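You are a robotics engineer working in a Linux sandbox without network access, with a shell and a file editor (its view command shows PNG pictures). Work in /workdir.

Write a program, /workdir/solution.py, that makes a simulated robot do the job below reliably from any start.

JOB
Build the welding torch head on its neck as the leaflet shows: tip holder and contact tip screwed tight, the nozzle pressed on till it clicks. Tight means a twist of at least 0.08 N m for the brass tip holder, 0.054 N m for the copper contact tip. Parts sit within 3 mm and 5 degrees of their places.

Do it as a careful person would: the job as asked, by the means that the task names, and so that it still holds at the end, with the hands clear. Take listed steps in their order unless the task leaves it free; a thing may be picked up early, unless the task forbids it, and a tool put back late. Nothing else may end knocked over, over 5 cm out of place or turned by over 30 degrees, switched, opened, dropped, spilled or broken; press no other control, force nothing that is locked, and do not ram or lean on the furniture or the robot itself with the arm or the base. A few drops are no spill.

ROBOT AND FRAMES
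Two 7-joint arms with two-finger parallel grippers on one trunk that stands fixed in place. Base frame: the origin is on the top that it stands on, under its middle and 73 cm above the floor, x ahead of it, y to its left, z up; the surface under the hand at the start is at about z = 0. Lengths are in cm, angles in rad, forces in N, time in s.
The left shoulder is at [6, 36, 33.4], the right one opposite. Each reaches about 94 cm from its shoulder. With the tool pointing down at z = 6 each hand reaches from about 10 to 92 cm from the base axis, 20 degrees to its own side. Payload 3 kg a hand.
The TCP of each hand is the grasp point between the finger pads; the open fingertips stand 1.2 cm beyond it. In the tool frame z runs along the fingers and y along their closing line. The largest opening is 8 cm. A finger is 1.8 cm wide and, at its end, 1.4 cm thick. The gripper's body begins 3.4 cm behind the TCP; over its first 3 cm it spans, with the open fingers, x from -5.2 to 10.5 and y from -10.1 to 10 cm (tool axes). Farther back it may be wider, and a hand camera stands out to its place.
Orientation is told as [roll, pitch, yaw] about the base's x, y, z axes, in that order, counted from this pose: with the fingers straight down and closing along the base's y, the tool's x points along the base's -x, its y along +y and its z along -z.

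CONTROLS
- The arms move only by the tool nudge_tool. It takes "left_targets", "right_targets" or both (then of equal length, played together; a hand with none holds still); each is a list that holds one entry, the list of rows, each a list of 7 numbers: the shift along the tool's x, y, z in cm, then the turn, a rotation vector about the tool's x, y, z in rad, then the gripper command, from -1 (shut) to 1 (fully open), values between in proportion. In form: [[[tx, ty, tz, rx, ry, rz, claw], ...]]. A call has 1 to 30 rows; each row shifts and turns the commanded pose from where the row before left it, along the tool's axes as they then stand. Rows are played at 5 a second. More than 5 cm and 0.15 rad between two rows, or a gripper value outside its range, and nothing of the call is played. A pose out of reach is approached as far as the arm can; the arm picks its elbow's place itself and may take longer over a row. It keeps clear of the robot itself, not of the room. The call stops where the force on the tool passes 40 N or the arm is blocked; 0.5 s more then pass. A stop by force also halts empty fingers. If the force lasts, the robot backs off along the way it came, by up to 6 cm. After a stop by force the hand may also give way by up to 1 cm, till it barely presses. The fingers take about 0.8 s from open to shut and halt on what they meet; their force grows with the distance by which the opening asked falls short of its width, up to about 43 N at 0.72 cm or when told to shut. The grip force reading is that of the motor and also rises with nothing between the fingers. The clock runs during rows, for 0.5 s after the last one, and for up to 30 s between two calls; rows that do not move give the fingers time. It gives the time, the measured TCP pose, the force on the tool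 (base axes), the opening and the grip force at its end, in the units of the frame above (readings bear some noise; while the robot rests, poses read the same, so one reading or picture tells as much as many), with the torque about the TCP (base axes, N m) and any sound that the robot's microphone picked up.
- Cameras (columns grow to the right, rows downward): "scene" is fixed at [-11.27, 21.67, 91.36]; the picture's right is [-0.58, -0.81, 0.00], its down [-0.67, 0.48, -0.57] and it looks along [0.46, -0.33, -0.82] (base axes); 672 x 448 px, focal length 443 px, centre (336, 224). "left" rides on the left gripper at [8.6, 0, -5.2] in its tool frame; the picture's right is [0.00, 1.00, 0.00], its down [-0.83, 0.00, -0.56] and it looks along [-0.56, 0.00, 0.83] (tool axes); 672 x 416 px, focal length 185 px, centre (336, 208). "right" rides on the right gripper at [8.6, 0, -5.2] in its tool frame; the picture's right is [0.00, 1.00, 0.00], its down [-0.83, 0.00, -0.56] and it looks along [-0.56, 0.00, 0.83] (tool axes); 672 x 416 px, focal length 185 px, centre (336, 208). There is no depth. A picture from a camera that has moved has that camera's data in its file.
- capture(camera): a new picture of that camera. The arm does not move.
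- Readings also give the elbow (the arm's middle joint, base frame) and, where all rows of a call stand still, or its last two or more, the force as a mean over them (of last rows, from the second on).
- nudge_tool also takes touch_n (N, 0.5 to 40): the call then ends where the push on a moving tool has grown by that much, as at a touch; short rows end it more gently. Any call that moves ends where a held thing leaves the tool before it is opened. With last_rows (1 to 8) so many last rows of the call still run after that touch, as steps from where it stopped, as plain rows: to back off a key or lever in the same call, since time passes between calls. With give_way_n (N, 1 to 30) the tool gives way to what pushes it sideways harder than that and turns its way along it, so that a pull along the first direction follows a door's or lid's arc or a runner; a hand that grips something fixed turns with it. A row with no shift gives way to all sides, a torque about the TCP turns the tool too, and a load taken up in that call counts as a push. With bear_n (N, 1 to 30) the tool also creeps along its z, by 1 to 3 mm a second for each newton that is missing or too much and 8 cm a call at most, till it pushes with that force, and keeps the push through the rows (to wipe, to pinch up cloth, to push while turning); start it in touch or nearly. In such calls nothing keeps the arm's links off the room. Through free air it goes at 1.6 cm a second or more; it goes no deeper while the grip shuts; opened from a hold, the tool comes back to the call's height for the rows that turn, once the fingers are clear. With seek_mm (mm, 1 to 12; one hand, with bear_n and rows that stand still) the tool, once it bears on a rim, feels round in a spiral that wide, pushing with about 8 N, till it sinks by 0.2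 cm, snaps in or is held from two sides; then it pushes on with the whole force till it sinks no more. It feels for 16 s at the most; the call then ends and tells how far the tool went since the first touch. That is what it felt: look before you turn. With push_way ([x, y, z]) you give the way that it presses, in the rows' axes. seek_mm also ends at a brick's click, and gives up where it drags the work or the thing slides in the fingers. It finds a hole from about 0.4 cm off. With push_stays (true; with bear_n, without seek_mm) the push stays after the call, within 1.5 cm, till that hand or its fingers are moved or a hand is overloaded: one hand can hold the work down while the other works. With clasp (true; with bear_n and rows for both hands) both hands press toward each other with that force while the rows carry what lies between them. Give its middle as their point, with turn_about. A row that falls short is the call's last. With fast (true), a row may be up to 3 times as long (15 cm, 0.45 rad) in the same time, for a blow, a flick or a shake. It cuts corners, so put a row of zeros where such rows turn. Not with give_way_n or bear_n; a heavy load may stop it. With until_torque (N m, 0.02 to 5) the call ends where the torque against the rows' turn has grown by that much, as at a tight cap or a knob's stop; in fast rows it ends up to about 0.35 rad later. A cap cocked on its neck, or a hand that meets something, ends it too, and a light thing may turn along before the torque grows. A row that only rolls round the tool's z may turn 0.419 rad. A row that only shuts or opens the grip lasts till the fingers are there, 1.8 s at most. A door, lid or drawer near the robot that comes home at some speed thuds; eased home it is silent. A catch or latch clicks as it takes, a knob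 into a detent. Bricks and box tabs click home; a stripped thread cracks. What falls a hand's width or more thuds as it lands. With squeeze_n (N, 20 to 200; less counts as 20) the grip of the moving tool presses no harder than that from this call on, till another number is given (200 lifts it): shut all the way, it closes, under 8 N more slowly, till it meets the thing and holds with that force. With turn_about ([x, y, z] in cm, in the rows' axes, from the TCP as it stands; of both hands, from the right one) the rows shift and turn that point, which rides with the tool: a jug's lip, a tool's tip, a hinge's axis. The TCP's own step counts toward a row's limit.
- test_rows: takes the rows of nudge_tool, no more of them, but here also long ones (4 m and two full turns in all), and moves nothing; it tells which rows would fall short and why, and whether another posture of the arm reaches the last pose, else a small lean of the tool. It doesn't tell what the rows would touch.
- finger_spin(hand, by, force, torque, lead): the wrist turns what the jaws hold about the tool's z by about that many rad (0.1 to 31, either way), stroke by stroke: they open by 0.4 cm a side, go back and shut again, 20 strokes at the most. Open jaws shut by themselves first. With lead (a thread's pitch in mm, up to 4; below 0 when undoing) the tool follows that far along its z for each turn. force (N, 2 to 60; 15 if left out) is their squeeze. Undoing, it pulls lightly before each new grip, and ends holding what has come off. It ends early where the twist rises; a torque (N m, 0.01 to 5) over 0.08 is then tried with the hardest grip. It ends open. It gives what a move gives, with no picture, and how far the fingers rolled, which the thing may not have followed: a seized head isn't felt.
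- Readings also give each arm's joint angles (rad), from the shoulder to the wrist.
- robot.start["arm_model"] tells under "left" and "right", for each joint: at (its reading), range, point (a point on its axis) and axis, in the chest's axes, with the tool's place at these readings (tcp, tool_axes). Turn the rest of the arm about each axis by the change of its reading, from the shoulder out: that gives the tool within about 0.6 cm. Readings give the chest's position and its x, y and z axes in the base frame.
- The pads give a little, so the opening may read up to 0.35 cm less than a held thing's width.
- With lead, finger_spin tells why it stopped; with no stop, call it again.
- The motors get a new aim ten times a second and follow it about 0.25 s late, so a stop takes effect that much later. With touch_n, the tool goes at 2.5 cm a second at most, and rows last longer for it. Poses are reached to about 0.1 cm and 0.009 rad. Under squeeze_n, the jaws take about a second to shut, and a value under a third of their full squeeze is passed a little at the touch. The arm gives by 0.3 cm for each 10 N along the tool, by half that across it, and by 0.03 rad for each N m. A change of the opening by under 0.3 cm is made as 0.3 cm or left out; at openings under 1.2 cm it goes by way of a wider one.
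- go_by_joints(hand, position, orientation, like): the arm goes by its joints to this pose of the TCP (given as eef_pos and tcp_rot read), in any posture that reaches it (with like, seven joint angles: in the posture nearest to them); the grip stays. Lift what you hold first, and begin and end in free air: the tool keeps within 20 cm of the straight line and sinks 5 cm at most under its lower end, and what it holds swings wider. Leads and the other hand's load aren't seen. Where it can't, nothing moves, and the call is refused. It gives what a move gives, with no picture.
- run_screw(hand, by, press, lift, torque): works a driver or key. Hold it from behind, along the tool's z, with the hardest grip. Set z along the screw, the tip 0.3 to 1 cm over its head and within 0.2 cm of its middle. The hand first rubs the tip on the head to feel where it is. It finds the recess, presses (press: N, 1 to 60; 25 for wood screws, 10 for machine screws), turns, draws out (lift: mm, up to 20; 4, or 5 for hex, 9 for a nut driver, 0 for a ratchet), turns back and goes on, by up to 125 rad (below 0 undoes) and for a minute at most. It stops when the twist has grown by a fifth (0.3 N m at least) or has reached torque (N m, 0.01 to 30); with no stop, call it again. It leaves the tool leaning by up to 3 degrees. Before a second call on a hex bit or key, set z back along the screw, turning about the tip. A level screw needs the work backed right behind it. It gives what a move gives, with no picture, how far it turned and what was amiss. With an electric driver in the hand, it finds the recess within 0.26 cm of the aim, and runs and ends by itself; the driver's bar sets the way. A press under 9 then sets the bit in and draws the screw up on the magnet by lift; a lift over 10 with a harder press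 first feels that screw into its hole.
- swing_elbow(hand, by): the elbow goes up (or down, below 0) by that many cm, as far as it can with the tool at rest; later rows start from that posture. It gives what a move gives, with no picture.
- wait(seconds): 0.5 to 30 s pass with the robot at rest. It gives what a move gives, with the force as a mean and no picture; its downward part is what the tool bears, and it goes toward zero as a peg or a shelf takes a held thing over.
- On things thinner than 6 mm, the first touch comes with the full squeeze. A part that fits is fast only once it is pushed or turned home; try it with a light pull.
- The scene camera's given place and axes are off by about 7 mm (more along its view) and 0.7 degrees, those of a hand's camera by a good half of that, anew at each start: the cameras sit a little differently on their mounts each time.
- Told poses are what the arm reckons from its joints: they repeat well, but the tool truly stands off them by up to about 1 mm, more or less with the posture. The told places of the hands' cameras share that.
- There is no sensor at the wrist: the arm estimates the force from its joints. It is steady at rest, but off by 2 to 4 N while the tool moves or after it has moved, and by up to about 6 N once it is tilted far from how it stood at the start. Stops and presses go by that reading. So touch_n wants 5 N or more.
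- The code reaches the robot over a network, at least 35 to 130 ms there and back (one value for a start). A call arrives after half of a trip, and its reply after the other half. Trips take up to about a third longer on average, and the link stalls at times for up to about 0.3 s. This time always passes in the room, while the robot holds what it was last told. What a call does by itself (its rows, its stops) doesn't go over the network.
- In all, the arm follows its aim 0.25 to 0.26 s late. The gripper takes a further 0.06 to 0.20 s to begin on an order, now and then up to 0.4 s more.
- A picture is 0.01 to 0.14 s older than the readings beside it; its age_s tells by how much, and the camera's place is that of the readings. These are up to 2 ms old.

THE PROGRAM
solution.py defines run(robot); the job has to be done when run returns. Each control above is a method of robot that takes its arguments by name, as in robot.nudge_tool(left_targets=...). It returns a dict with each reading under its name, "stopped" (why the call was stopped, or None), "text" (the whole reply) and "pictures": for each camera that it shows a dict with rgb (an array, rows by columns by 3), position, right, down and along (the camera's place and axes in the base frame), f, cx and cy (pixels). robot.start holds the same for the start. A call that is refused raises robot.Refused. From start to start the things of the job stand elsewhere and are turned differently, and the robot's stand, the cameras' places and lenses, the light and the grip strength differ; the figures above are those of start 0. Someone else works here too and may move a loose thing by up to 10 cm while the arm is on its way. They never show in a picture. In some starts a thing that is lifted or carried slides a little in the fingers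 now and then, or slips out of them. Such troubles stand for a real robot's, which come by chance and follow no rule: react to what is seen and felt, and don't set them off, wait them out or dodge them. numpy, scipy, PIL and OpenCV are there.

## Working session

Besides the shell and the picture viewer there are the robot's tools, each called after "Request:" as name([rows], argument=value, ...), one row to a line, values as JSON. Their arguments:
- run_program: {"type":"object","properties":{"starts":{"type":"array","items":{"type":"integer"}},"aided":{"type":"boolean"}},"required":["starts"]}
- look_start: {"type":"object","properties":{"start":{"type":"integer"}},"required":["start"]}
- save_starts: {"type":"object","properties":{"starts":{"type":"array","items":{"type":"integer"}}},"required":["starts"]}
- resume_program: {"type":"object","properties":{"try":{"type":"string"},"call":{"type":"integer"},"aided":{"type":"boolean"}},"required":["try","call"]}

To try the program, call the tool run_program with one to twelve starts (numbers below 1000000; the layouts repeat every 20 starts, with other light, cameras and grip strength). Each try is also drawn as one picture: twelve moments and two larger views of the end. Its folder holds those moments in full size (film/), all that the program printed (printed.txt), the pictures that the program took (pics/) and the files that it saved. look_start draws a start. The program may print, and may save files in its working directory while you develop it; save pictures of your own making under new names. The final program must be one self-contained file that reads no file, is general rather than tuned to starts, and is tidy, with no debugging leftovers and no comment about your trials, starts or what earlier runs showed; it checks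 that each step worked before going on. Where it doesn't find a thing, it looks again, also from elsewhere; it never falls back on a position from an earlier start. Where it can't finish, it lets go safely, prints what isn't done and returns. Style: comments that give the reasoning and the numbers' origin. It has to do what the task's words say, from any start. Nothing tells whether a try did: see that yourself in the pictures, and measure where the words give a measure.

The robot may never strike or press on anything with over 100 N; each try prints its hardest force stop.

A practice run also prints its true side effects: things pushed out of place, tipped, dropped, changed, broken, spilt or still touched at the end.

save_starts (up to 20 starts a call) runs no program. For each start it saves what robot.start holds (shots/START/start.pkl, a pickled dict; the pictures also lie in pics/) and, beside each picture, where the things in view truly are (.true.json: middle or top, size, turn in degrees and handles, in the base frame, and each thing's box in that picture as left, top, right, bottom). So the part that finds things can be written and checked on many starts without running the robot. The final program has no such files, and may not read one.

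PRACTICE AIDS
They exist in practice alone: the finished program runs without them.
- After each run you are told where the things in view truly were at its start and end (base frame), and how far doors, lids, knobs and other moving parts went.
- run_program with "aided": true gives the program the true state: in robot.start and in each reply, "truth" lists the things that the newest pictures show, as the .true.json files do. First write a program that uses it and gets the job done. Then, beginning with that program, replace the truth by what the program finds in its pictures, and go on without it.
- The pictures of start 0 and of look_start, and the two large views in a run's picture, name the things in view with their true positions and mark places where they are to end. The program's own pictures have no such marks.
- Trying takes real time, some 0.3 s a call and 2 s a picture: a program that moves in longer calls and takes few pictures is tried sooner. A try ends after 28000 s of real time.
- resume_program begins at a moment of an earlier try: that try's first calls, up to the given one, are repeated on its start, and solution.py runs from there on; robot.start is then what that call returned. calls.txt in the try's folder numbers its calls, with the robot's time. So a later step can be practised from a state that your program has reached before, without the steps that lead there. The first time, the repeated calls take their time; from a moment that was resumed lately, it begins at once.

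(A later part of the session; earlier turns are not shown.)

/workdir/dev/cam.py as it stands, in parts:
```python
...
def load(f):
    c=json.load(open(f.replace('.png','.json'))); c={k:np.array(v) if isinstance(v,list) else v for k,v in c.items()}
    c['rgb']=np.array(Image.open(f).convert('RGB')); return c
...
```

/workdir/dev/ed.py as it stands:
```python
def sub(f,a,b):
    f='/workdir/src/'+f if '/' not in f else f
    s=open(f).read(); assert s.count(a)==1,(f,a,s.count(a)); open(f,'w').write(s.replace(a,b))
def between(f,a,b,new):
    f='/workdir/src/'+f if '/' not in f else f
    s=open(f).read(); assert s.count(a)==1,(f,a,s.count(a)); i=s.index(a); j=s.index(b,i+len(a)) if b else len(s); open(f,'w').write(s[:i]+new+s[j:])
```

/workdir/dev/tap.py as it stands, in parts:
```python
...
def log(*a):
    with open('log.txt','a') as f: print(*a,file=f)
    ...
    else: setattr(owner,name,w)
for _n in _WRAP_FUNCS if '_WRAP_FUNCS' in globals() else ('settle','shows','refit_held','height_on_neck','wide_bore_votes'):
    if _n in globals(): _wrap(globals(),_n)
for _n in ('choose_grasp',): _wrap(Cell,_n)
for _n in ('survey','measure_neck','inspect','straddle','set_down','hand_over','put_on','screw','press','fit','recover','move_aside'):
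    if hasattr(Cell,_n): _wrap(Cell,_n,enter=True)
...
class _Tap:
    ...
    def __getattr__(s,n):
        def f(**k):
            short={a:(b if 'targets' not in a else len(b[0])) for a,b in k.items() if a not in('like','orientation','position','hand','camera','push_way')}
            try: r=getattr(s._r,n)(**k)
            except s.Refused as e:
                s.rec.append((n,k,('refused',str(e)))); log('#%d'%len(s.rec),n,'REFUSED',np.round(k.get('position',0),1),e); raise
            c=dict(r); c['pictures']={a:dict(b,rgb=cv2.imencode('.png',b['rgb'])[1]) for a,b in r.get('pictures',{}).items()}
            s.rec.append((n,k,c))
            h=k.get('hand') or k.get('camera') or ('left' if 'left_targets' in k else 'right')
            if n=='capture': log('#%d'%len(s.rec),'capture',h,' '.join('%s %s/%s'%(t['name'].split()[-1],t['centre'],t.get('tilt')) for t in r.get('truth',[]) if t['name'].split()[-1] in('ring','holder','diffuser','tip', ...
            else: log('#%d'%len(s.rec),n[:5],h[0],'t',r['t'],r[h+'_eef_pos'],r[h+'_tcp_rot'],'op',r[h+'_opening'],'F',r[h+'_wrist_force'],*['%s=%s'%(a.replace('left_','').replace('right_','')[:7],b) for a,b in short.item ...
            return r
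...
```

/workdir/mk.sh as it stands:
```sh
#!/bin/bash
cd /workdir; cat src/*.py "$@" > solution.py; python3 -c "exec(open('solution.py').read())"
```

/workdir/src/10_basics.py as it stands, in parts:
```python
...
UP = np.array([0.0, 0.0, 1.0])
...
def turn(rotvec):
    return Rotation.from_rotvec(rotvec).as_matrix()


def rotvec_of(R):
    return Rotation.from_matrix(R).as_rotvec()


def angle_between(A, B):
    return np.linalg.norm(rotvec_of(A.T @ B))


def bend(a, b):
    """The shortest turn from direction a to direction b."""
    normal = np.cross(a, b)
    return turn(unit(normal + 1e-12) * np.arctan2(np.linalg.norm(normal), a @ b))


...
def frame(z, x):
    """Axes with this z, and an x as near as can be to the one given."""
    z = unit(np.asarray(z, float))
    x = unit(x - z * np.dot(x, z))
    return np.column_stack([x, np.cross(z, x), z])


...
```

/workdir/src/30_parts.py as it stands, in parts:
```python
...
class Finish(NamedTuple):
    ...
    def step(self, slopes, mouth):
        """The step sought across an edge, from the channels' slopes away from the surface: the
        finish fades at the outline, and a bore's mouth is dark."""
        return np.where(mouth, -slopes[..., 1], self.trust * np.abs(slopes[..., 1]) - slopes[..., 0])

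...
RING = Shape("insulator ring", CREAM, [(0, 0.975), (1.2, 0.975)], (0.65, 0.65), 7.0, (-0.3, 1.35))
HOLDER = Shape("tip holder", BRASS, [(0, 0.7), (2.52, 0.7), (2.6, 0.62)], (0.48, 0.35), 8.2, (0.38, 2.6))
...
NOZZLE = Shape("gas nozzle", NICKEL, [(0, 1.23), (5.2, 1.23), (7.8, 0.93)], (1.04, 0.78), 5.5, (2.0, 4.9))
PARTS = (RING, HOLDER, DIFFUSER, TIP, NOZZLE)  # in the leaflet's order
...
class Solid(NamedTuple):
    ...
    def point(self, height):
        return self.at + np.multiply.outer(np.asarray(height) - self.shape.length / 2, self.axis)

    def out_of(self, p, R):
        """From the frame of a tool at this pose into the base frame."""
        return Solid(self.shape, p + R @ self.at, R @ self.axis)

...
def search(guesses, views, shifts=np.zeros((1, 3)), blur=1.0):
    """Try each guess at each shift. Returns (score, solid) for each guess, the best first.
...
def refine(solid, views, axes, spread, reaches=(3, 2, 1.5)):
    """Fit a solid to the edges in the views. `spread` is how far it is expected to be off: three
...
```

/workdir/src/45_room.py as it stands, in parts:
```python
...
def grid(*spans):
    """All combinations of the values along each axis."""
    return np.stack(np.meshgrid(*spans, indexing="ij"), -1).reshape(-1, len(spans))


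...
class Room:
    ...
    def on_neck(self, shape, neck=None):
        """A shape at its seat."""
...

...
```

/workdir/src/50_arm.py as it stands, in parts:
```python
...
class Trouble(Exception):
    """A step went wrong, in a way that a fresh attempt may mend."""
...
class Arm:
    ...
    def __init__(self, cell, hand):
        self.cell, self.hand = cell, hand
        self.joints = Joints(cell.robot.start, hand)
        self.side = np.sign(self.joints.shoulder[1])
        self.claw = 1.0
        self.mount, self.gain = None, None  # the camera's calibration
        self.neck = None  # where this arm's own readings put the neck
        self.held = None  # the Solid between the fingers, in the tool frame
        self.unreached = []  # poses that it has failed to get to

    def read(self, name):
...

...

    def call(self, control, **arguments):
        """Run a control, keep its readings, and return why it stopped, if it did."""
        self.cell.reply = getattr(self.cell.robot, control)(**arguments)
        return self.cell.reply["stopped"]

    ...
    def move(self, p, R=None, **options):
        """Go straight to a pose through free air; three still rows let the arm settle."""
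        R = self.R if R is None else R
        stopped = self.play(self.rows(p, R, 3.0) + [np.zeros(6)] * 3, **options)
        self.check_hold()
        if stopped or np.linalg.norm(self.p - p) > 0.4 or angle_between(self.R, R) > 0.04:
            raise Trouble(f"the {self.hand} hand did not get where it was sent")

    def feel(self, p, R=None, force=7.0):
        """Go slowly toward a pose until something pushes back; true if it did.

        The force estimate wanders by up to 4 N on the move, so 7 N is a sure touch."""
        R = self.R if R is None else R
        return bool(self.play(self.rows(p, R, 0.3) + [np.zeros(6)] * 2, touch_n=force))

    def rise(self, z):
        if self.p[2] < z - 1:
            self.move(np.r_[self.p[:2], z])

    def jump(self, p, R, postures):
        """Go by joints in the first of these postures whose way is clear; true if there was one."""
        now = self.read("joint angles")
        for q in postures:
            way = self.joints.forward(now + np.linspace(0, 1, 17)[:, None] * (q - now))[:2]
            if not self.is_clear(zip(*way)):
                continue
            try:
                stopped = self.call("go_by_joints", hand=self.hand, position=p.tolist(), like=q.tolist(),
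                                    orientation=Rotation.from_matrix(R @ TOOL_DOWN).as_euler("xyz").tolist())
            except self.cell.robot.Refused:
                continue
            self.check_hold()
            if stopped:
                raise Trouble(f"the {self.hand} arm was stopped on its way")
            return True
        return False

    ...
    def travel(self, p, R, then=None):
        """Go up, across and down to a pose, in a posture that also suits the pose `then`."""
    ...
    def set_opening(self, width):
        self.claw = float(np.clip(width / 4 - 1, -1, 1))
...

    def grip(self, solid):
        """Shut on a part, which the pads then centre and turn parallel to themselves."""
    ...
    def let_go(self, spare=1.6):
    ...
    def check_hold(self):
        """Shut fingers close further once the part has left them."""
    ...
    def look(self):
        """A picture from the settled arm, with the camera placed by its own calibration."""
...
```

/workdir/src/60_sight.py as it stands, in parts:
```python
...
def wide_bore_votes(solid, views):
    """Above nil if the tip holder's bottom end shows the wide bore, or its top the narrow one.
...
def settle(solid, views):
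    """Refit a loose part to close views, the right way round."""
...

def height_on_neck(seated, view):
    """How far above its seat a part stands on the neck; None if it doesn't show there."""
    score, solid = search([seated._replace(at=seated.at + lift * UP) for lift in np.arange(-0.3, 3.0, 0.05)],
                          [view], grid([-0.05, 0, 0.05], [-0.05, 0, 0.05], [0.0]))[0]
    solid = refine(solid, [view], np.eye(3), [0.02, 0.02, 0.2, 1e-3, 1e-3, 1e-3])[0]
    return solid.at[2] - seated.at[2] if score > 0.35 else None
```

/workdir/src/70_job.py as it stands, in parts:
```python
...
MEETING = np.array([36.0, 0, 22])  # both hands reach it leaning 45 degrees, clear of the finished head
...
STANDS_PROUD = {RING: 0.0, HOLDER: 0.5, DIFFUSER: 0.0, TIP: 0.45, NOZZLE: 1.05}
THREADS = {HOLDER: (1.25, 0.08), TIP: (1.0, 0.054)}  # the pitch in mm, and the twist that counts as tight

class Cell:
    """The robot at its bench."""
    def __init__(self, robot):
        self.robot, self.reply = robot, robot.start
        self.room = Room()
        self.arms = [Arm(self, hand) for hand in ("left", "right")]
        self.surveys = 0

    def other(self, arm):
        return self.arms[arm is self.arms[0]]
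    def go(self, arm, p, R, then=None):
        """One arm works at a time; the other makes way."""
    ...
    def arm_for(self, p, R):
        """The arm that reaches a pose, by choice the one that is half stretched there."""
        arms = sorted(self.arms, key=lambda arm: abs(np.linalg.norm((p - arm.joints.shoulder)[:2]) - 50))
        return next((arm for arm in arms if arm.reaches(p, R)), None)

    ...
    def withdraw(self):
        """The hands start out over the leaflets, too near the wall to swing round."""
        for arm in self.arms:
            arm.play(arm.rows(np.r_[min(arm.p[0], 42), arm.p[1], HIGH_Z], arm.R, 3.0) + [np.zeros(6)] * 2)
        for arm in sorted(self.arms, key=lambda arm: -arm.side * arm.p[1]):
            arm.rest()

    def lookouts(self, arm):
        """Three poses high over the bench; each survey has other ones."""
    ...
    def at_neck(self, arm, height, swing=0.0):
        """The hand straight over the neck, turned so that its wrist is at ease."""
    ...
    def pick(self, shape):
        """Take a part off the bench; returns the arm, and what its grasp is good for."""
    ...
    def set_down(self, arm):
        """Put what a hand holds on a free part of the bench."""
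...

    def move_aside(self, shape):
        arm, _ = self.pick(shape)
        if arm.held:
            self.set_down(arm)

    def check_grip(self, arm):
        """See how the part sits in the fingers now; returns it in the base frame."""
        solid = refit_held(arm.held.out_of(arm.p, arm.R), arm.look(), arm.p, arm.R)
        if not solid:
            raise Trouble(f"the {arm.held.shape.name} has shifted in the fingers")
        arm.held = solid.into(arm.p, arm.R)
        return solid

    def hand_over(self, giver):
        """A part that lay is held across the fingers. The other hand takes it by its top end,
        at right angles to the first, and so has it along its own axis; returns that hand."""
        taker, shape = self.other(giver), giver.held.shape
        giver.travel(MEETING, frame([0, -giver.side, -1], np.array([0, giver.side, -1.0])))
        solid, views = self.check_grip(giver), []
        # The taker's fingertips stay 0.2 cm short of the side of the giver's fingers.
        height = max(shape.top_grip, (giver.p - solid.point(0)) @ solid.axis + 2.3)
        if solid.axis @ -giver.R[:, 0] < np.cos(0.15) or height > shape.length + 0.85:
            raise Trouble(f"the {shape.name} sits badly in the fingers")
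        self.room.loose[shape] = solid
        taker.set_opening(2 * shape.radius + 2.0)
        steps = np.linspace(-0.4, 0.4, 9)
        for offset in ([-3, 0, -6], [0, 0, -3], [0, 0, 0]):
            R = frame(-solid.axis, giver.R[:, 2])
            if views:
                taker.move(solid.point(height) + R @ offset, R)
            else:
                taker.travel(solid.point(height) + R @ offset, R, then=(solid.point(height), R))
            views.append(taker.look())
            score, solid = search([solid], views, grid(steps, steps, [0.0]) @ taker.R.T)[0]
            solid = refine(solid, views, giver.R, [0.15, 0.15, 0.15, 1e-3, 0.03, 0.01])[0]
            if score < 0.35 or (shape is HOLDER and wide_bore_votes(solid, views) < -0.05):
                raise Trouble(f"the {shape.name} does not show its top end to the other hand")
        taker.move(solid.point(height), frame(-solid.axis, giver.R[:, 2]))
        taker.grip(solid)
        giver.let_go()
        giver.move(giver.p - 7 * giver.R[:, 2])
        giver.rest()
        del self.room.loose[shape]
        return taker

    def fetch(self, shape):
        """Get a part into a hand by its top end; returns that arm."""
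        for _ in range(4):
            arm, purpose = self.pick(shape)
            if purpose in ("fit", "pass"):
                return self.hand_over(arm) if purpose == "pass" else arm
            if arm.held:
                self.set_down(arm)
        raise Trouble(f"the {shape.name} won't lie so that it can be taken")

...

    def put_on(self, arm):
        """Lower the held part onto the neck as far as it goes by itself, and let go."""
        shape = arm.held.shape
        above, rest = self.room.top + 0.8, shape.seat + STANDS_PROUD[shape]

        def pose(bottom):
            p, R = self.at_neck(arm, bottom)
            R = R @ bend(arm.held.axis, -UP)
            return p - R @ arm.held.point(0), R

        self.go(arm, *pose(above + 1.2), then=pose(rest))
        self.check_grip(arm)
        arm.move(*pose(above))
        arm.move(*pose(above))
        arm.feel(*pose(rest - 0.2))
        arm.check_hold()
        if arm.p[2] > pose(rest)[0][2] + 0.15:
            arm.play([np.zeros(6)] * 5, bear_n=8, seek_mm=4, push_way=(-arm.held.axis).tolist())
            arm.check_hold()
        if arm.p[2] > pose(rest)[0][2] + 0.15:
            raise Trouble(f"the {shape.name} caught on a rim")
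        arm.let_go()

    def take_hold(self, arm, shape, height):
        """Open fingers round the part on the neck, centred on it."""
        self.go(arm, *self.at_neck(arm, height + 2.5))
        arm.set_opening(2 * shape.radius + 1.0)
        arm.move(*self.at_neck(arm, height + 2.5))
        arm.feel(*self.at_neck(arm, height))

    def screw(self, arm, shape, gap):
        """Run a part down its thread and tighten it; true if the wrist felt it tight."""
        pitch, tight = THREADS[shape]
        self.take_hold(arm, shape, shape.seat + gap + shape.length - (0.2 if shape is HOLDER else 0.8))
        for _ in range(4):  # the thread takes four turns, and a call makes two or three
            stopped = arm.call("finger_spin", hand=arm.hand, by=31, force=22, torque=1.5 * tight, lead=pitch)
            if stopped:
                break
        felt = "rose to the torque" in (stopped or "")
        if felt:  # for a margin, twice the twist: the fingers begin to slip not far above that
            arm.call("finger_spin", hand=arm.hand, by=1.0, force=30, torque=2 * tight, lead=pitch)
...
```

View /workdir/pics/v.png

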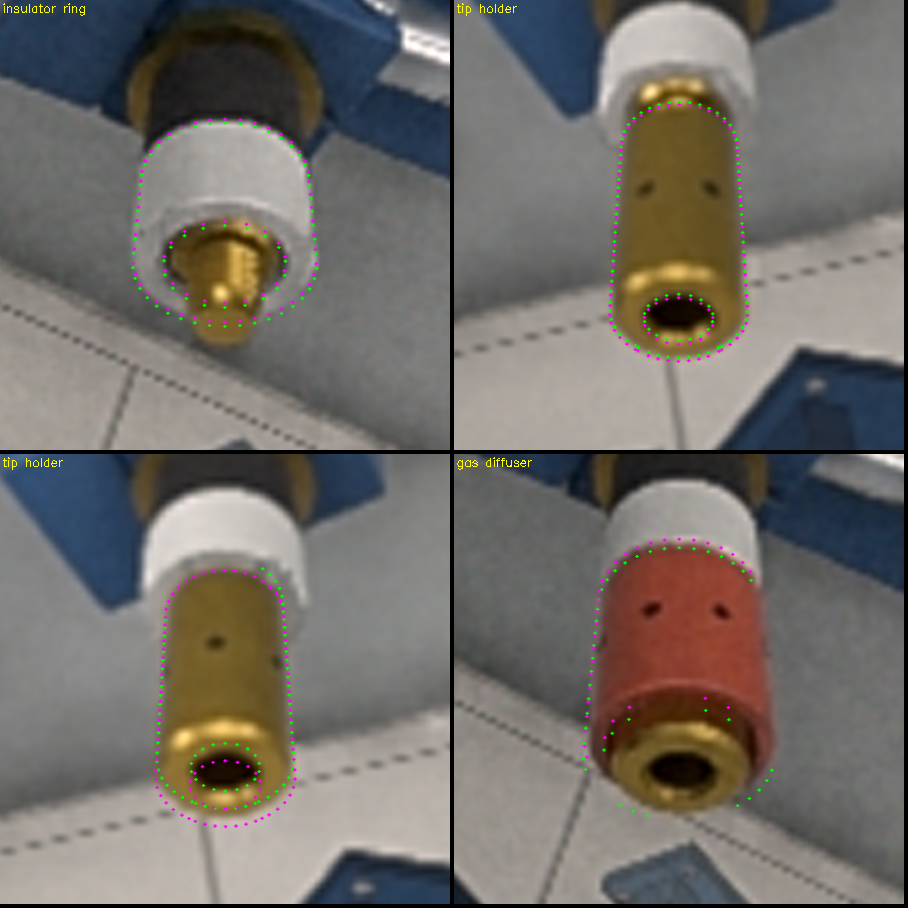

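```bash
cd /workdir && sed -n 186,211p runs/027_start10/log.txt | cut -c1-260; python3 - <<'EOF'
import pickle
s,rec=pickle.load(open('/workdir/runs/027_start10/rec.pkl','rb'))
for i,(n,k,r) in enumerate(rec):
    if n=='finger_spin': print(i+1,k,'\n',r['text'][:900],'\n')
EOF
```

```text
  = refit_held (holder@[37.05 12.04 12.15]/[ 0. -0.  1.], v145, [37.06 12.04 13.5 ], [[-0.88  0.48 -0.  ] [ 0.48  0.88  0.  ] [ 0.    0.   -1.  ]) -> holder@[37.05 12.04 12.15]/[ 0. -0.  1.] 0.0s
#146 nudge l t 286.2 [36.93, 12.08, 12.29] [0.0, 0.003, -0.501] op 1.3 F [1.3, 1.1, 0.3] targets=4 
#147 nudge l t 287.6 [37.02, 12.07, 12.29] [0.0, 0.003, -0.501] op 1.3 F [0.1, 2.3, 0.3] targets=4 
#148 nudge l t 289.3 [37.04, 12.03, 11.28] [0.0, 0.002, -0.501] op 1.3 F [-0.3, 2.7, 0.5] targets=7 touch_n=7.0 stopped in row 6 (left hand): the force on the tool changed by as much as was asked; the commanded pose now lies on the row's line, as far along as 
#149 nudge l t 290.5 [37.04, 12.03, 11.27] [0.0, 0.002, -0.501] op 2.9 F [-0.1, 2.9, 0.5] targets=1 
#150 nudge l t 292.0 [36.99, 12.06, 13.33] [0.0, 0.002, -0.501] op 2.9 F [-2.6, 2.3, -0.3] targets=4 
#151 nudge l t 293.4 [36.98, 12.08, 13.15] [0.0, 0.002, -0.501] op 2.9 F [-1.1, 1.9, 0.1] targets=4 
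#152 nudge l t 294.6 [36.98, 12.08, 13.15] [0.0, 0.002, -0.501] op 6.01 F [-1.2, 1.5, 0.2] targets=1 
#153 capture left ring [37.0, 12.0, 7.6]/0 diffuser [25.8, -3.8, 1.1]/0 holder [37.0, 12.0, 10.0]/0 tip [40.7, 1.9, 0.5]/90 nozzle [13.8, 19.3, 1.2]/90
  = height_on_neck (holder@[36.99 12.06  9.31]/[0. 0. 1.], v153) -> 0.640 0.1s
>> screw (, left, tip holder, 0.640)
#154 nudge l t 296.4 [37.0, 12.06, 13.52] [0.0, 0.002, -0.501] op 6.01 F [0.5, 2.7, -1.0] targets=4 
#155 nudge l t 298.4 [37.0, 12.06, 13.51] [0.0, 0.002, -0.501] op 2.4 F [0.2, 2.9, -0.8] targets=1 
#156 nudge l t 299.8 [37.0, 12.06, 13.51] [0.0, 0.002, -0.501] op 2.4 F [0.4, 2.9, -0.8] targets=4 
#157 nudge l t 302.6 [37.02, 12.02, 11.1] [0.004, -0.005, -0.501] op 2.4 F [-0.3, 2.6, -0.7] targets=11 touch_n=7.0 
#158 finge l t 364.4 [37.0, 12.05, 10.76] [0.007, -0.002, 2.466] op 2.2 F [-0.7, 1.9, 0.7] by=31 force=22 torque=0.12 lead=1.25  fingers rolled: 19.024 strokes: 7
#159 finge l t 408.9 [36.97, 11.99, 10.58] [-0.011, -0.003, -1.747] op 2.22 F [-1.5, 1.2, -1.6] by=31 force=22 torque=0.12 lead=1.25 the twist at the wrist rose to the torque asked for fingers rolled: 8.308 strokes: 5
#160 finge l t 413.1 [36.96, 11.99, 10.56] [-0.004, -0.003, -1.834] op 1.72 F [-1.8, 1.6, -0.9] by=1.0 force=30 torque=0.16 lead=1.25 the force on the tool passed its limit at 40 N (the readings are from after the stop); the commanded pose is now the measured 
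#161 nudge l t 414.1 [36.96, 11.99, 10.56] [-0.004, -0.003, -1.834] op 3.3 F [-2.0, 1.6, -0.8] targets=1  stops so far: 1, the hardest at 40 N
#162 nudge l t 415.5 [36.96, 11.99, 13.3] [-0.004, -0.003, -1.834] op 3.3 F [0.1, 1.1, -1.9] targets=4  stops so far: 1, the hardest at 40 N
#163 nudge l t 417.3 [36.95, 12.03, 21.02] [-0.004, -0.003, -1.834] op 3.3 F [-0.2, 1.8, -0.7] targets=6  stops so far: 1, the hardest at 40 N
#164 go_by l t 420.1 [37.0, 12.06, 20.98] [0.002, 0.0, -0.497] op 3.3 F [-1.0, 2.0, -0.1]  stops so far: 1, the hardest at 40 N
#165 nudge l t 422.0 [36.93, 12.03, 13.13] [0.002, 0.0, -0.499] op 3.3 F [-1.0, 3.2, 0.4] targets=6  stops so far: 1, the hardest at 40 N
#166 nudge l t 423.2 [36.94, 12.03, 13.13] [0.002, 0.0, -0.499] op 6.01 F [-1.0, 3.3, 0.4] targets=1  stops so far: 1, the hardest at 40 N
#167 capture left ring [37.0, 12.0, 7.6]/0 diffuser [25.8, -3.8, 1.1]/0 holder [37.0, 12.0, 9.5]/0 tip [40.7, 1.9, 0.5]/90 nozzle [13.8, 19.3, 1.2]/90
  = height_on_neck (holder@[36.99 12.06  9.31]/[0. 0. 1.], v167) -> -0.048 0.1s
158 {'hand': 'left', 'by': 31, 'force': 22, 'torque': 0.12, 'lead': 1.25} 
 t: 364.4
left_eef_pos: [37.0, 12.05, 10.76]
left_tcp_rot: [0.007, -0.002, 2.466]
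left_wrist_force: [-0.7, 1.9, 0.7]
left_mean force: [-0.63, 2.0, 0.69]
left_ft_torque: [-0.09, 0.03, 0.05]
left_opening: 2.2
left_finger_force: 0.1
left_joint angles: [0.276, 0.04, 0.374, 2.752, -0.023, 0.354, -3.145]
left_elbow: [13.79, 30.7, 64.71]
right_eef_pos: [54.92, -62.15, 37.77]
right_tcp_rot: [0.033, 0.055, 0.086]
right_wrist_force: [-0.6, 2.1, 2.6]
right_mean force: [-0.58, 2.03, 2.53]
right_ft_torque: [-0.13, 0.03, -0.06]
right_opening: 2.9
right_finger_force: 0.0
right_joint angles: [-1.677, 0.082, 1.22, 1.899, -0.08, 1.279, -0.515]
right_elbow: [13.11, -42.19, 64.7]
chest position: [0.01, 0.0, 33.39]
chest axes: [[1.0, 0.0, 0.0], [0.0, 1.0, 0.0], [0.0, 0.0, 1.0]]
fingers rolled: 19.024
strokes: 7 

159 {'hand': 'left', 'by': 31, 'force': 22, 'torque': 0.12, 'lead': 1.25} 
 t: 408.9
left_eef_pos: [36.97, 11.99, 10.58]
left_tcp_rot: [-0.011, -0.003, -1.747]
left_wrist_force: [-1.5, 1.2, -1.6]
left_mean force: [-1.69, 1.49, -1.68]
left_ft_torque: [-0.09, -0.07, 0.06]
left_opening: 2.22
left_finger_force: 0.1
left_joint angles: [0.312, 0.047, 0.337, 2.747, -0.024, 0.356, -1.075]
left_elbow: [14.0, 30.61, 64.6]
right_eef_pos: [54.92, -62.15, 37.77]
right_tcp_rot: [0.033, 0.055, 0.086]
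right_wrist_force: [-0.9, 2.3, 2.3]
right_mean force: [-0.66, 2.04, 2.49]
right_ft_torque: [-0.15, -0.01, -0.07]
right_opening: 2.9
right_finger_force: 0.0
right_joint angles: [-1.677, 0.08, 1.218, 1.899, -0.08, 1.279, -0.517]
right_elbow: [13.11, -42.19, 64.7]
chest position: [0.01, 0.0, 33.39]
chest axes: [[1.0, 0.0, 0.0], [0.0, 1.0, 0.0], [0.0, 0.0, 1.0]]
fingers rolled: 8.308
strokes: 5
stopped: the twist at the wrist rose to the torque asked for 

160 {'hand': 'left', 'by': 1.0, 'force': 30, 'torque': 0.16, 'lead': 1.25} 
 t: 413.1
left_eef_pos: [36.96, 11.99, 10.56]
left_tcp_rot: [-0.004, -0.003, -1.834]
left_wrist_force: [-1.8, 1.6, -0.9]
left_mean force: [-1.78, 2.41, -0.36]
left_ft_torque: [-0.18, 0.0, 0.02]
left_opening: 1.72
left_finger_force: 0.1
left_joint angles: [0.309, 0.047, 0.34, 2.752, -0.035, 0.347, -1.154]
left_elbow: [14.0, 30.61, 64.6]
right_eef_pos: [54.92, -62.15, 37.77]
right_tcp_rot: [0.033, 0.055, 0.086]
right_wrist_force: [-1.1, 1.6, 3.0]
right_mean force: [-0.65, 2.01, 2.57]
right_ft_torque: [-0.05, -0.03, -0.08]
right_opening: 2.9
right_finger_force: 0.0
right_joint angles: [-1.677, 0.08, 1.218, 1.899, -0.08, 1.279, -0.517]
right_elbow: [13.11, -42.19, 64.7]
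chest position: [0.01, 0.0, 33.39]
chest axes: [[1.0, 0.0, 0.0], [0.0, 1.0, 0.0], [0.0, 0.0, 1.0]]
stops so far: 1, the hardest at 40 N
stopped: the force on the tool passed its limit at 40 N (the readings are from after the s 
```

```bash
cd /workdir && cat > dev/e1.py <<'EOF'
exec(open('dev/ed.py').read())
# ---- arm: track the commanded pose
sub('50_arm.py','''        self.claw = 1.0
''','''        self.claw, self.aim = 1.0, (self.p, self.R)  # as last commanded
''')
between('50_arm.py','    def call(self, control','    def feel(','''    def call(self, control, aim=None, **arguments):
        """Run a control, keep its readings, and return why it stopped, if it did.

        Rows count from the commanded pose, round which the tool scatters by about 0.05 cm. That
        pose is the call's `aim` if the tool got there, and otherwise where the tool is."""
        self.cell.reply = getattr(self.cell.robot, control)(**arguments)
        stopped = self.cell.reply["stopped"]
        there = aim and not stopped and np.linalg.norm(self.p - aim[0]) < 0.15 and angle_between(self.R, aim[1]) < 0.015
        self.aim = aim if there else (self.p, self.R)
        return stopped

    def play(self, rows, **options):
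        for i in range(0, len(rows), 30):
            p, R = self.aim
            for row in rows[i:i + 30]:
                p, R = p + R @ row[:3], R @ turn(row[3:])
            chunk = [[*map(float, row), self.claw] for row in rows[i:i + 30]]
            stopped = self.call("nudge_tool", (p, R), **{f"{self.hand}_targets": [chunk]}, **options)
            if stopped:
                return stopped
        return None

    def rows(self, p, R, step):
        """Rows of equal length along the straight line to a pose."""
        shift, twist = (p - self.aim[0]) @ self.aim[1], rotvec_of(self.aim[1].T @ R)
        n = int(np.ceil(max(np.linalg.norm(shift) / step, np.linalg.norm(twist) / 0.12, 1)))
        return [np.r_[shift @ turn(twist * i / n), twist] / n for i in range(n)]

    def move(self, p, R=None):
        """Go straight to a pose through free air; three still rows let the arm settle."""
        R = self.aim[1] if R is None else R
        stopped = self.play(self.rows(p, R, 3.0) + [np.zeros(6)] * 3)
        self.check_hold()
        if stopped or np.linalg.norm(self.p - p) > 0.4 or angle_between(self.R, R) > 0.04:
            raise Trouble(f"the {self.hand} hand did not get where it was sent")

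''')
sub('50_arm.py','''        R = self.R if R is None else R
        return bool(''','''        R = self.aim[1] if R is None else R
        return bool(''')
sub('50_arm.py','''self.move(np.r_[self.p[:2], z])''','''self.move(np.r_[self.aim[0][:2], z])''')
sub('50_arm.py','''self.call("go_by_joints", hand=self.hand,''','''self.call("go_by_joints", (p, R), hand=self.hand,''')

between('60_sight.py','def height_on_neck',None,'''def find_on_neck(seated, views):
    """A part where it stands on the neck, at or above its seat; None if it doesn't show there."""
    score, solid = search([seated._replace(at=seated.at + lift * UP) for lift in np.arange(-0.3, 5.5, 0.1)],
                          views, grid([-0.1, 0, 0.1], [-0.1, 0, 0.1], [0.0]), 1.5)[0]
    solid = refine(solid, views, np.eye(3), [0.1, 0.1, 0.2, 0.02, 0.02, 1e-3])[0]
    return solid if search([solid], views)[0][0] > 0.45 else None
''')

sub('70_job.py','''THREADS = {''','''SEATED = 0.3  # the job's tolerance
THREADS = {''')
sub('70_job.py','''        self.surveys = 0
''','''        self.surveys = 0
        self.fitter = None  # the arm that has brought the present part to the neck
''')
sub('70_job.py','''        """The arm that reaches a pose, by choice the one that is half stretched there."""
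        arms = sorted(self.arms, key=lambda arm: abs(np.linalg.norm((p - arm.joints.shoulder)[:2]) - 50))
''','''        """The arm that reaches a pose: by choice one that is half stretched there, and at work already."""
        arms = sorted(self.arms, key=lambda arm: abs(np.linalg.norm((p - arm.joints.shoulder)[:2]) - 50) + 6 * arm.resting)
''')
between('70_job.py','    def move_aside','    def check_grip','''    def clear_neck(self):
        """The growing head would be in the way of a hand that reaches for a part close to the neck."""
        for shape, solid in list(self.room.loose.items()):
            if shape is not RING and np.linalg.norm((solid.at - self.room.neck.at)[:2]) < 5:
                arm, _ = self.pick(shape)
                if arm.held:
                    self.set_down(arm)

''')
between('70_job.py','    def hand_over','    def fetch','''    def hand_over(self, giver):
        """A part that lay is held across the fingers. The other hand takes it by its top end,
        at right angles to the first, and so has it along its own axis; returns that hand."""
        taker, shape = self.other(giver), giver.held.shape
        giver.travel(MEETING, frame([0, -giver.side, -1], np.array([0, giver.side, -1.0])))
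        solid, views = self.check_grip(giver), []
        # The taker's fingertips stay 0.2 cm short of the side of the giver's fingers.
        height = max(shape.top_grip, (giver.p - solid.point(0)) @ solid.axis + 2.3)
        if solid.axis @ -giver.R[:, 0] < np.cos(0.15) or height > shape.length + 0.85:
            raise Trouble(f"the {shape.name} sits badly in the fingers")
        taker.set_opening(2 * shape.radius + 2.0)
        steps = np.linspace(-0.4, 0.4, 9)
        for offset in ([-3, 0, -6], [0, 0, -3], [0, 0, 0]):
            R = frame(-solid.axis, giver.R[:, 2])
            if views:
                taker.move(solid.point(height) + R @ offset, R)
            else:
                taker.travel(solid.point(height) + R @ offset, R, then=(solid.point(height), R))
            views.append(taker.look())
            giver.check_hold()
            score, solid = search([solid], views, grid(steps, steps, [0.0]) @ taker.R.T)[0]
            solid = refine(solid, views, giver.R, [0.15, 0.15, 0.15, 1e-3, 0.03, 0.01])[0]
            if score < 0.35 or (shape is HOLDER and wide_bore_votes(solid, views) < -0.05):
                raise Trouble(f"the {shape.name} does not show its top end to the other hand")
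        taker.move(solid.point(height), frame(-solid.axis, giver.R[:, 2]))
        taker.grip(solid)
        giver.let_go()
        giver.move(giver.p - 7 * giver.R[:, 2])
        giver.rest()
        return taker

''')
between('70_job.py','    def put_on(',None,'''    def put_on(self, arm):
        """Lower the held part onto the neck as far as it goes by itself, and let go."""
        shape, self.fitter = arm.held.shape, arm
        above, rest = self.room.top + 0.8, shape.seat + STANDS_PROUD[shape]

        def pose(bottom):
            p, R = self.at_neck(arm, bottom)
            R = R @ bend(arm.held.axis, -UP)
            return p - R @ arm.held.point(0), R

        def bottom():
            arm.check_hold()
            return arm.held.out_of(arm.p, arm.R).point(0)[2]

        for _ in range(3):
            self.go(arm, *pose(above + 1.2), then=pose(rest))
            self.check_grip(arm)
            arm.move(*pose(above))
            arm.feel(*pose(rest - 0.2))
            if bottom() > rest + 0.15:
                arm.play([np.zeros(6)] * 5, bear_n=8, seek_mm=4, push_way=(-arm.held.axis).tolist())
            # A part that is well on, but binds, drops home once it is let go.
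            if bottom() < max(rest + 0.15, self.room.top - 1.0):
                arm.let_go()
                return
            arm.rise(pose(above + 1.2)[0][2])
        raise Trouble(f"the {shape.name} catches on a rim")

    def take_hold(self, arm, shape, height):
        """Open fingers round the part on the neck, centred on it."""
        self.go(arm, *self.at_neck(arm, height + 2.5))
        arm.set_opening(2 * shape.radius + 1.0)
        arm.feel(*self.at_neck(arm, height))

    def take_off(self, arm, solid):
        """Lift a part that has stuck on its way down, to put it on anew."""
        self.take_hold(arm, solid.shape, solid.point(solid.shape.top_grip)[2])
        arm.grip(solid)
        arm.rise(self.room.top + 2.0 + solid.shape.top_grip)

    def screw(self, arm, solid):
        """Run a part down its thread and tighten it; true if the wrist felt it tight."""
        shape, (pitch, tight) = solid.shape, THREADS[solid.shape]
        self.take_hold(arm, shape, solid.point(shape.length - (0.2 if shape is HOLDER else 0.8))[2])
        for _ in range(2):  # the thread takes four turns and a half at the most, and a call makes three
            stopped = arm.call("finger_spin", hand=arm.hand, by=31, force=22, torque=1.5 * tight, lead=pitch)
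            if stopped:
                break
        felt = "rose to the torque" in (stopped or "")
        if felt:  # a little more for a margin; the fingers begin to slip at about 2.5 times the twist
            arm.call("finger_spin", hand=arm.hand, by=1.0, force=30, torque=1.8 * tight, lead=pitch)
        arm.let_go()
        return felt

    def press(self, arm, solid):
        """Press the nozzle home; true if it clicked, or was down already and took the push."""
        self.take_hold(arm, NOZZLE, solid.point(NOZZLE.top_grip)[2])
        arm.grip(solid)
        # It snaps in at about 12 N; the arm gives 0.75 cm under the 25 N that are allowed.
        pushed = arm.feel(*self.at_neck(arm, NOZZLE.seat + NOZZLE.top_grip - 1.0), force=25)
        clicked = bool(self.reply.get("heard"))
        arm.let_go()
        return clicked or (pushed and solid.point(0)[2] < NOZZLE.seat + SEATED)

    def look_at_neck(self, arm, shape):
        """The part as it stands on the neck, or None. One view can't tell higher from farther off."""
        height = shape.seat + STANDS_PROUD[shape] + shape.length + 2.0
        if np.linalg.norm((arm.p - arm.neck.at)[:2]) < 1:
            arm.rise(arm.p[2] + 2.5)
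            height = max(height, arm.p[2])
        self.go(arm, *self.at_neck(arm, height))
        arm.set_opening(6.0)
        views = []
        for swing in (1.3 * arm.side, 0.0):
            arm.move(*self.at_neck(arm, height, swing))
            views.append(arm.look())
        return find_on_neck(self.room.on_neck(shape, arm.neck), views)

    def fit(self, shape):
        """Each step is chosen by what the neck shows after the one before."""
        fast = not STANDS_PROUD[shape]
        for _ in range(6):
            seen = self.fitter and self.look_at_neck(self.fitter, shape)
            if not seen:
                self.fitter = None
                self.put_on(self.fetch(shape))
                continue
            gap = seen.point(0)[2] - shape.seat
            if fast and gap < SEATED:
                self.room.built.append(shape)
                self.fitter = None
                return
            if not STANDS_PROUD[shape] or gap > STANDS_PROUD[shape] + 0.5:
                self.take_off(self.fitter, seen)
                self.put_on(self.fitter)
            else:
                fast = self.press(self.fitter, seen) if shape is NOZZLE else self.screw(self.fitter, seen)
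        raise Trouble(f"the {shape.name} won't go home")

    # -------- the whole

    def recover(self):
        """Back empty hands out the way they came, and put down what a hand holds."""
        for arm in sorted(self.arms, key=lambda arm: arm.held is not None):
            if arm.held and arm.opening > 0.5:
                self.set_down(arm)
            elif not arm.resting:
                if arm.claw == -1:
                    arm.let_go(1.0)
                if arm.p[2] < 30:
                    arm.play(arm.rows(arm.p - 5 * arm.R[:, 2], arm.R, 1.0))

    def park(self):
        for arm in sorted(self.arms, key=lambda arm: -arm.side * arm.p[1]):
            arm.rest()

    def persist(self, step, *arguments):
        """Try a step until it works, with the hands freed after each failure; true if it did."""
        for attempt in range(8):
            try:
                if attempt:
                    self.recover()
                step(*arguments)
                return True
            except (Trouble, self.robot.Refused) as trouble:
                print(f"Attempt {attempt + 1}: {trouble}.")
        return False


def run(robot):
    cell = Cell(robot)
    if cell.persist(cell.prepare):
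        cell.persist(cell.clear_neck)
        for shape in PARTS:
            if not cell.persist(cell.fit, shape):
                cell.persist(cell.recover)
                break
    cell.persist(cell.park)
    missing = [shape.name for shape in PARTS if shape not in cell.room.built]
    print("Not fitted: " + ", ".join(missing) + "." if missing else "The torch head is built.")
''')
sub('70_job.py','''        for arm in sorted(self.arms, key=lambda arm: -arm.side * arm.p[1]):
            arm.rest()

    def lookouts''','''        self.park()

    def lookouts''')
sub('dev/tap.py',"'height_on_neck'","'find_on_neck'")
sub('dev/tap.py',"'recover','move_aside'","'recover','take_off','park'")
sub('dev/tap.py',"'truth','pict','stopped')","'truth','pict','stop')")
sub('dev/tap.py',"(r['stopped'] or '')[:150]","(r['stopped'] or '')[:70]")
open('dev/tap.py','a').write('''_print=print
def print(*a,**k):
    _print(*a,**k)
    if 'file' not in k: log('!!',*a)
''')
EOF
python3 dev/e1.py && ./mk.sh dev/tap.py && cat > dev/brief.sh <<'EOF'
#!/bin/bash
# brief.sh run : the steps, troubles and stops of a run
grep -nE '^>>|^!!|REFUSED|passed its limit|blocked|heard|find_on_neck|= locate|= neck|calibrate' /workdir/runs/$1*/log.txt | cut -c1-${2:-170}
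EOF
chmod +x dev/brief.sh
```

```text
(no output)
```

```bash
cd /workdir && cat > dev/e2.py <<'EOF'
exec(open('dev/ed.py').read())
between('70_job.py','''        steps = np.linspace(-0.4, 0.4, 9)
        for offset in''','''            views.append(taker.look())''','''        R, steps = frame(-solid.axis, giver.R[:, 2]), np.linspace(-0.4, 0.4, 9)
        offsets = [-3, 0, -6], [0, 0, -3], [0, 0, 0]
        self.room.loose[shape] = solid  # to be kept clear of
        try:
            taker.travel(solid.point(height) + R @ offsets[0], R, then=(solid.point(height), R))
        finally:
            del self.room.loose[shape]
        for offset in offsets:
            R = frame(-solid.axis, giver.R[:, 2])
            taker.move(solid.point(height) + R @ offset, R)
''')
sub('70_job.py','''        if np.linalg.norm((arm.p - arm.neck.at)[:2]) < 1:
            arm.rise(arm.p[2] + 2.5)
            height = max(height, arm.p[2])
        self.go(arm, *self.at_neck(arm, height))
        arm.set_opening(6.0)
''','''        arm.rise(height)
        arm.set_opening(6.0)
        self.go(arm, *self.at_neck(arm, height))
''')
EOF
python3 dev/e2.py && ./mk.sh dev/tap.py
```

```text
(no output)
```

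Request:
run_program(starts=[10,3], aided=true)

```text
start 10: the program ran to its end; ended at 1193 s after 565 calls; force stops 0; side effects: none; picture: runs/028_start10/film.png
truly, at the start (base frame, cm): insulator ring middle [34.7, 23.9, 0.6], turned 117.0 degrees; gas diffuser middle [25.8, -3.8, 1.1], turned -11.0 degrees; brass tip holder middle [24.4, 22.4, 0.7], turned -123.0 degrees; copper contact tip middle [40.7, 1.9, 0.5], turned -86.0 degrees; gas nozzle middle [13.8, 19.3, 1.2], turned 30.0 degrees; torch head leaflet middle [57.8, 14.4, 13.3], turned -99.0 degrees; striped capacitor middle [42.0, -16.5, 3.5], turned -90.0 degrees; striped capacitor middle [35.0, -16.5, 3.5], turned 0.0 degrees; board relay middle [42.5, -22.9, 2.1], turned 0.0 degrees; pink parts pad middle [35.0, -19.5, 0.6], turned -90.0 degrees; board relay middle [35.5, -22.9, 2.1], turned 0.0 degrees; striped capacitor middle [28.0, -16.5, 3.5], turned 180.0 degrees
truly, at the end (base frame, cm): insulator ring middle [37.0, 12.0, 7.6], turned 179.0 degrees; gas diffuser middle [37.0, 12.0, 9.3], turned -42.0 degrees; brass tip holder middle [37.0, 12.0, 9.5], turned -72.0 degrees; copper contact tip middle [41.2, 13.4, 0.5], turned 9.0 degrees; gas nozzle middle [13.8, 19.3, 1.2], turned 30.0 degrees; power board leaflet middle [62.4, -40.0, 13.3], turned -90.0 degrees; grey parts pad middle [35.0, -60.5, 1.1], turned -90.0 degrees; fan housing middle [36.0, -80.5, 2.1], turned -90.0 degrees
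Attempt 1: the contact tip is not where it was seen.
Attempt 2: no hand can get at the contact tip.
Attempt 3: no hand can get at the contact tip.
Attempt 4: no hand can get at the contact tip.
Attempt 5: no hand can get at the contact tip.
Attempt 6: no hand can get at the contact tip.
Attempt 7: no hand can get at the contact tip.
Attempt 8: no hand can get at the contact tip.
Not fitted: contact tip, gas nozzle.

start 3: the program ran to its end; ended at 1222 s after 574 calls; force stops 0; side effects: none; picture: runs/028_start3/film.png
truly, at the start (base frame, cm): insulator ring middle [35.2, -5.9, 0.6], turned 22.0 degrees; gas diffuser middle [27.0, -7.7, 1.1], turned 127.0 degrees; brass tip holder middle [35.0, 24.9, 0.7], turned -82.0 degrees; copper contact tip middle [44.6, 4.2, 0.5], turned 16.0 degrees; gas nozzle middle [19.5, -5.5, 1.2], turned -11.0 degrees; torch head leaflet middle [60.0, 8.1, 13.3], turned -84.0 degrees; striped capacitor middle [42.0, -21.5, 3.5], turned -90.0 degrees; board relay middle [42.5, -27.9, 2.1], turned 0.0 degrees; striped capacitor middle [35.0, -21.5, 3.5], turned 0.0 degrees; board relay middle [35.5, -27.9, 2.1], turned 0.0 degrees; pink parts pad middle [35.0, -24.5, 0.6], turned -90.0 degrees; power board leaflet middle [62.4, -45.0, 13.3], turned -90.0 degrees; striped capacitor middle [28.0, -21.5, 3.5], turned -180.0 degrees; ring choke middle [28.0, -27.9, 2.6], turned 0.0 degrees; contact tip rack middle [26.0, 0.5, 0.6], turned -90.0 degrees
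truly, at the end (base frame, cm): insulator ring middle [37.0, 7.0, 7.6], turned -75.0 degrees; gas diffuser middle [37.0, 7.0, 9.3], turned 40.0 degrees; brass tip holder middle [37.0, 7.0, 9.5], turned -163.0 degrees; copper contact tip middle [41.1, 7.1, 0.5], turned 3.0 degrees; gas nozzle middle [19.5, -5.5, 1.2], turned -11.0 degrees; power board leaflet middle [62.4, -45.0, 13.3], turned -90.0 degrees; grey parts pad middle [35.0, -65.5, 1.1], turned -90.0 degrees
Attempt 1: the left hand did not get where it was sent.
Attempt 2: the right hand did not get where it was sent.
Attempt 1: no hand can get at the contact tip.
Attempt 2: no hand can get at the contact tip.
Attempt 3: no hand can get at the contact tip.
Attempt 4: no hand can get at the contact tip.
Attempt 5: no hand can get at the contact tip.
Attempt 6: no hand can get at the contact tip.
Attempt 7: no hand can get at the contact tip.
Attempt 8: no hand can get at the contact tip.
Not fitted: contact tip, gas nozzle.
```

```bash
cd /workdir; dev/brief.sh 028_start10 | head -60; echo; dev/brief.sh 028_start3 | head -64
```

```text
3:>> park ()
8:>> survey (, (insulator ring, tip holder, gas diffuser, contact tip, gas nozzle))
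20:  = calibrate [0.005, 0.064, -0.373, 0.001, -0.003, -0.002] 0.97
42:  = calibrate [-0.055, 0.144, 0.112, 0.002, 0.0, -0.006] 1.00
51:  = locate ['ring@[34.68 24.06  0.57]/[-0.03 -0.06  1.  ]', 'holder@[24.4  22.47  0.82]/[0.55 0.83 0.01]', 'diffuser@[25.71 -3.79  1.34]/[ 0.02 -0.01  1.  ]', 'tip@[40
52:>> measure_neck (, right)
62:  = neck right [36.97, 12.035, 7.881]
63:>> measure_neck (, left)
77:  = neck left [36.987, 12.057, 7.813]
78:>> fit (, insulator ring)
79:>> inspect (, insulator ring)
92:>> straddle (, insulator ring, (v73, v78))
107:>> put_on (, left)
122:  = find_on_neck (ring@[36.99 12.06  7.6 ]/[0. 0. 1.], (v98, v100)) -> ring@[36.99 12.08  7.56]/[0. 0. 1.] 0.2s
123:>> fit (, tip holder)
124:>> inspect (, tip holder)
141:>> straddle (, tip holder, (v108, v113))
158:>> hand_over (, right)
182:>> put_on (, left)
197:  = find_on_neck (holder@[36.99 12.06  9.5 ]/[0. 0. 1.], (v152, v154)) -> holder@[37.01 12.09  9.91]/[-0. -0.  1.] 0.2s
198:>> screw (, left, holder@[37.01 12.09  9.91]/[-0. -0.  1.])
213:  = find_on_neck (holder@[36.99 12.06  9.5 ]/[0. 0. 1.], (v166, v168)) -> holder@[37.   12.06  9.39]/[-0. -0.  1.] 0.3s
214:>> fit (, gas diffuser)
215:>> inspect (, gas diffuser)
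228:>> straddle (, gas diffuser, (v173, v178))
248:>> put_on (, right)
263:  = find_on_neck (diffuser@[36.97 12.03  9.3 ]/[0. 0. 1.], (v203, v205)) -> diffuser@[36.97 12.04  9.39]/[-0.  0.  1.] 0.2s
264:>> fit (, contact tip)
265:>> inspect (, contact tip)
278:>> straddle (, contact tip, (v210, v215))
293:>> inspect (, contact tip)
294:>> survey (, (contact tip))
314:  = locate ['tip@[36.38 -2.12  0.43]/[ 0.73 -0.68 -0.1 ]'] neck [37.01 12.03  8.  ] 3s
326:>> straddle (, contact tip, (v247, v252))
367:!! Attempt 1: the contact tip is not where it was seen.
368:>> recover ()
370:>> fit (, contact tip)
371:>> inspect (, contact tip)
372:>> survey (, (contact tip))
393:  = locate ['tip@[36.42 -2.17  0.51]/[-0.72  0.67  0.17]'] neck [37.01 12.03  8.  ] 2s
405:>> straddle (, contact tip, (v301, v306))
426:>> hand_over (, right)
427:#319 go_by_joints REFUSED [36.  0. 22.] it found no way there; nothing moved
448:>> put_on (, left)
463:  = find_on_neck (tip@[36.99 12.06 11.65]/[0. 0. 1.], (v349, v351)) -> None 0.2s
464:>> inspect (, contact tip)
465:>> survey (, (contact tip))
486:  = locate ['tip@[41.08 13.49  0.49]/[ 0.1  -0.98  0.18]'] neck [37.01 12.03  8.  ] 2s
498:>> straddle (, contact tip, (v375, v380))
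499:!! Attempt 2: no hand can get at the contact tip.
500:>> recover ()
502:>> fit (, contact tip)
503:>> inspect (, contact tip)
504:>> survey (, (contact tip))
525:  = locate ['tip@[41.1  13.5   0.39]/[ 0.08 -0.98  0.18]'] neck [37.01 12.03  8.  ] 2s
537:>> straddle (, contact tip, (v405, v410))
538:!! Attempt 3: no hand can get at the contact tip.
539:>> recover ()
541:>> fit (, contact tip)
542:>> inspect (, contact tip)

3:>> park ()
8:>> survey (, (insulator ring, tip holder, gas diffuser, contact tip, gas nozzle))
20:  = calibrate [-0.254, 0.026, 0.064, 0.009, 0.001, 0.007] 1.00
42:  = calibrate [0.134, 0.114, 0.285, 0.002, -0.003, 0.009] 1.00
51:  = locate ['None', 'holder@[34.85 24.85  0.71]/[-0.15  0.99 -0.06]', 'diffuser@[26.86 -7.7   1.21]/[0.03 0.09 1.  ]', 'tip@[44.44  4.23  0.48]/[-0.95 -0.3   0.11]', '
52:>> measure_neck (, right)
62:  = neck right [37.052, 7.053, 7.877]
63:>> measure_neck (, left)
77:  = neck left [36.975, 6.994, 7.862]
78:>> fit (, insulator ring)
79:>> inspect (, insulator ring)
80:>> survey (, (insulator ring))
101:  = locate ['ring@[35.01 -5.8   0.61]/[-0.01  0.    1.  ]'] neck [36.89  7.01  8.  ] 4s
116:>> straddle (, insulator ring, (v95, v100))
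133:>> put_on (, left)
148:  = find_on_neck (ring@[36.97  6.99  7.6 ]/[0. 0. 1.], (v122, v124)) -> ring@[36.97  6.95  7.6 ]/[0. 0. 1.] 0.2s
149:>> fit (, tip holder)
150:>> inspect (, tip holder)
158:#132 nudge l t 264.1 [34.49, 25.75, 7.76] [-0.007, 0.001, -1.426] op 7.99 F [-0.8, 0.8, -1.1] targets=9 stopped in row 6 (left hand): the arm was blocked (arm near th
159:!! Attempt 1: the left hand did not get where it was sent.
160:>> recover ()
162:>> fit (, tip holder)
163:>> inspect (, tip holder)
181:>> straddle (, tip holder, (v138, v147))
184:!! Attempt 2: the right hand did not get where it was sent.
185:>> recover ()
187:>> fit (, tip holder)
188:>> inspect (, tip holder)
202:>> straddle (, tip holder, (v154, v159))
221:>> set_down (, right)
227:>> inspect (, tip holder)
241:>> straddle (, tip holder, (v180, v185))
260:>> hand_over (, right)
284:>> put_on (, left)
299:  = find_on_neck (holder@[36.97  6.99  9.5 ]/[0. 0. 1.], (v226, v228)) -> holder@[36.99  7.    9.98]/[-0.01 -0.01  1.  ] 0.3s
300:>> screw (, left, holder@[36.99  7.    9.98]/[-0.01 -0.01  1.  ])
317:  = find_on_neck (holder@[36.97  6.99  9.5 ]/[0. 0. 1.], (v242, v244)) -> holder@[36.98  6.98  9.43]/[-0.   -0.01  1.  ] 0.3s
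318:>> fit (, gas diffuser)
319:>> inspect (, gas diffuser)
332:>> straddle (, gas diffuser, (v249, v254))
349:>> put_on (, left)
364:  = find_on_neck (diffuser@[36.97  6.99  9.3 ]/[0. 0. 1.], (v276, v278)) -> diffuser@[36.95  6.95  9.42]/[-0. -0.  1.] 0.2s
365:>> fit (, contact tip)
366:>> inspect (, contact tip)
379:>> straddle (, contact tip, (v283, v288))
396:>> hand_over (, left)
417:>> put_on (, right)
424:#324 nudge r t 747.4 [37.06, 7.08, 13.87] [0.002, 0.039, 0.501] op 2.51 F [-1.8, 0.9, 1.9] targets=1  heard: thud
432:  = find_on_neck (tip@[37.05  7.05 11.65]/[0. 0. 1.], (v329, v331)) -> None 0.3s
433:>> inspect (, contact tip)
434:>> survey (, (contact tip))
455:  = locate ['tip@[40.87  7.09  0.83]/[ 0.    0.98 -0.17]'] neck [36.89  7.01  8.  ] 2s
467:>> straddle (, contact tip, (v355, v360))
468:!! Attempt 1: no hand can get at the contact tip.
469:>> recover ()
471:>> fit (, contact tip)
472:>> inspect (, contact tip)
473:>> survey (, (contact tip))
494:  = locate ['tip@[40.95  7.1   0.59]/[-0.03  0.99 -0.1 ]'] neck [36.89  7.01  8.  ] 2s
506:>> straddle (, contact tip, (v385, v390))
507:!! Attempt 2: no hand can get at the contact tip.
508:>> recover ()
510:>> fit (, contact tip)
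511:>> inspect (, contact tip)
```

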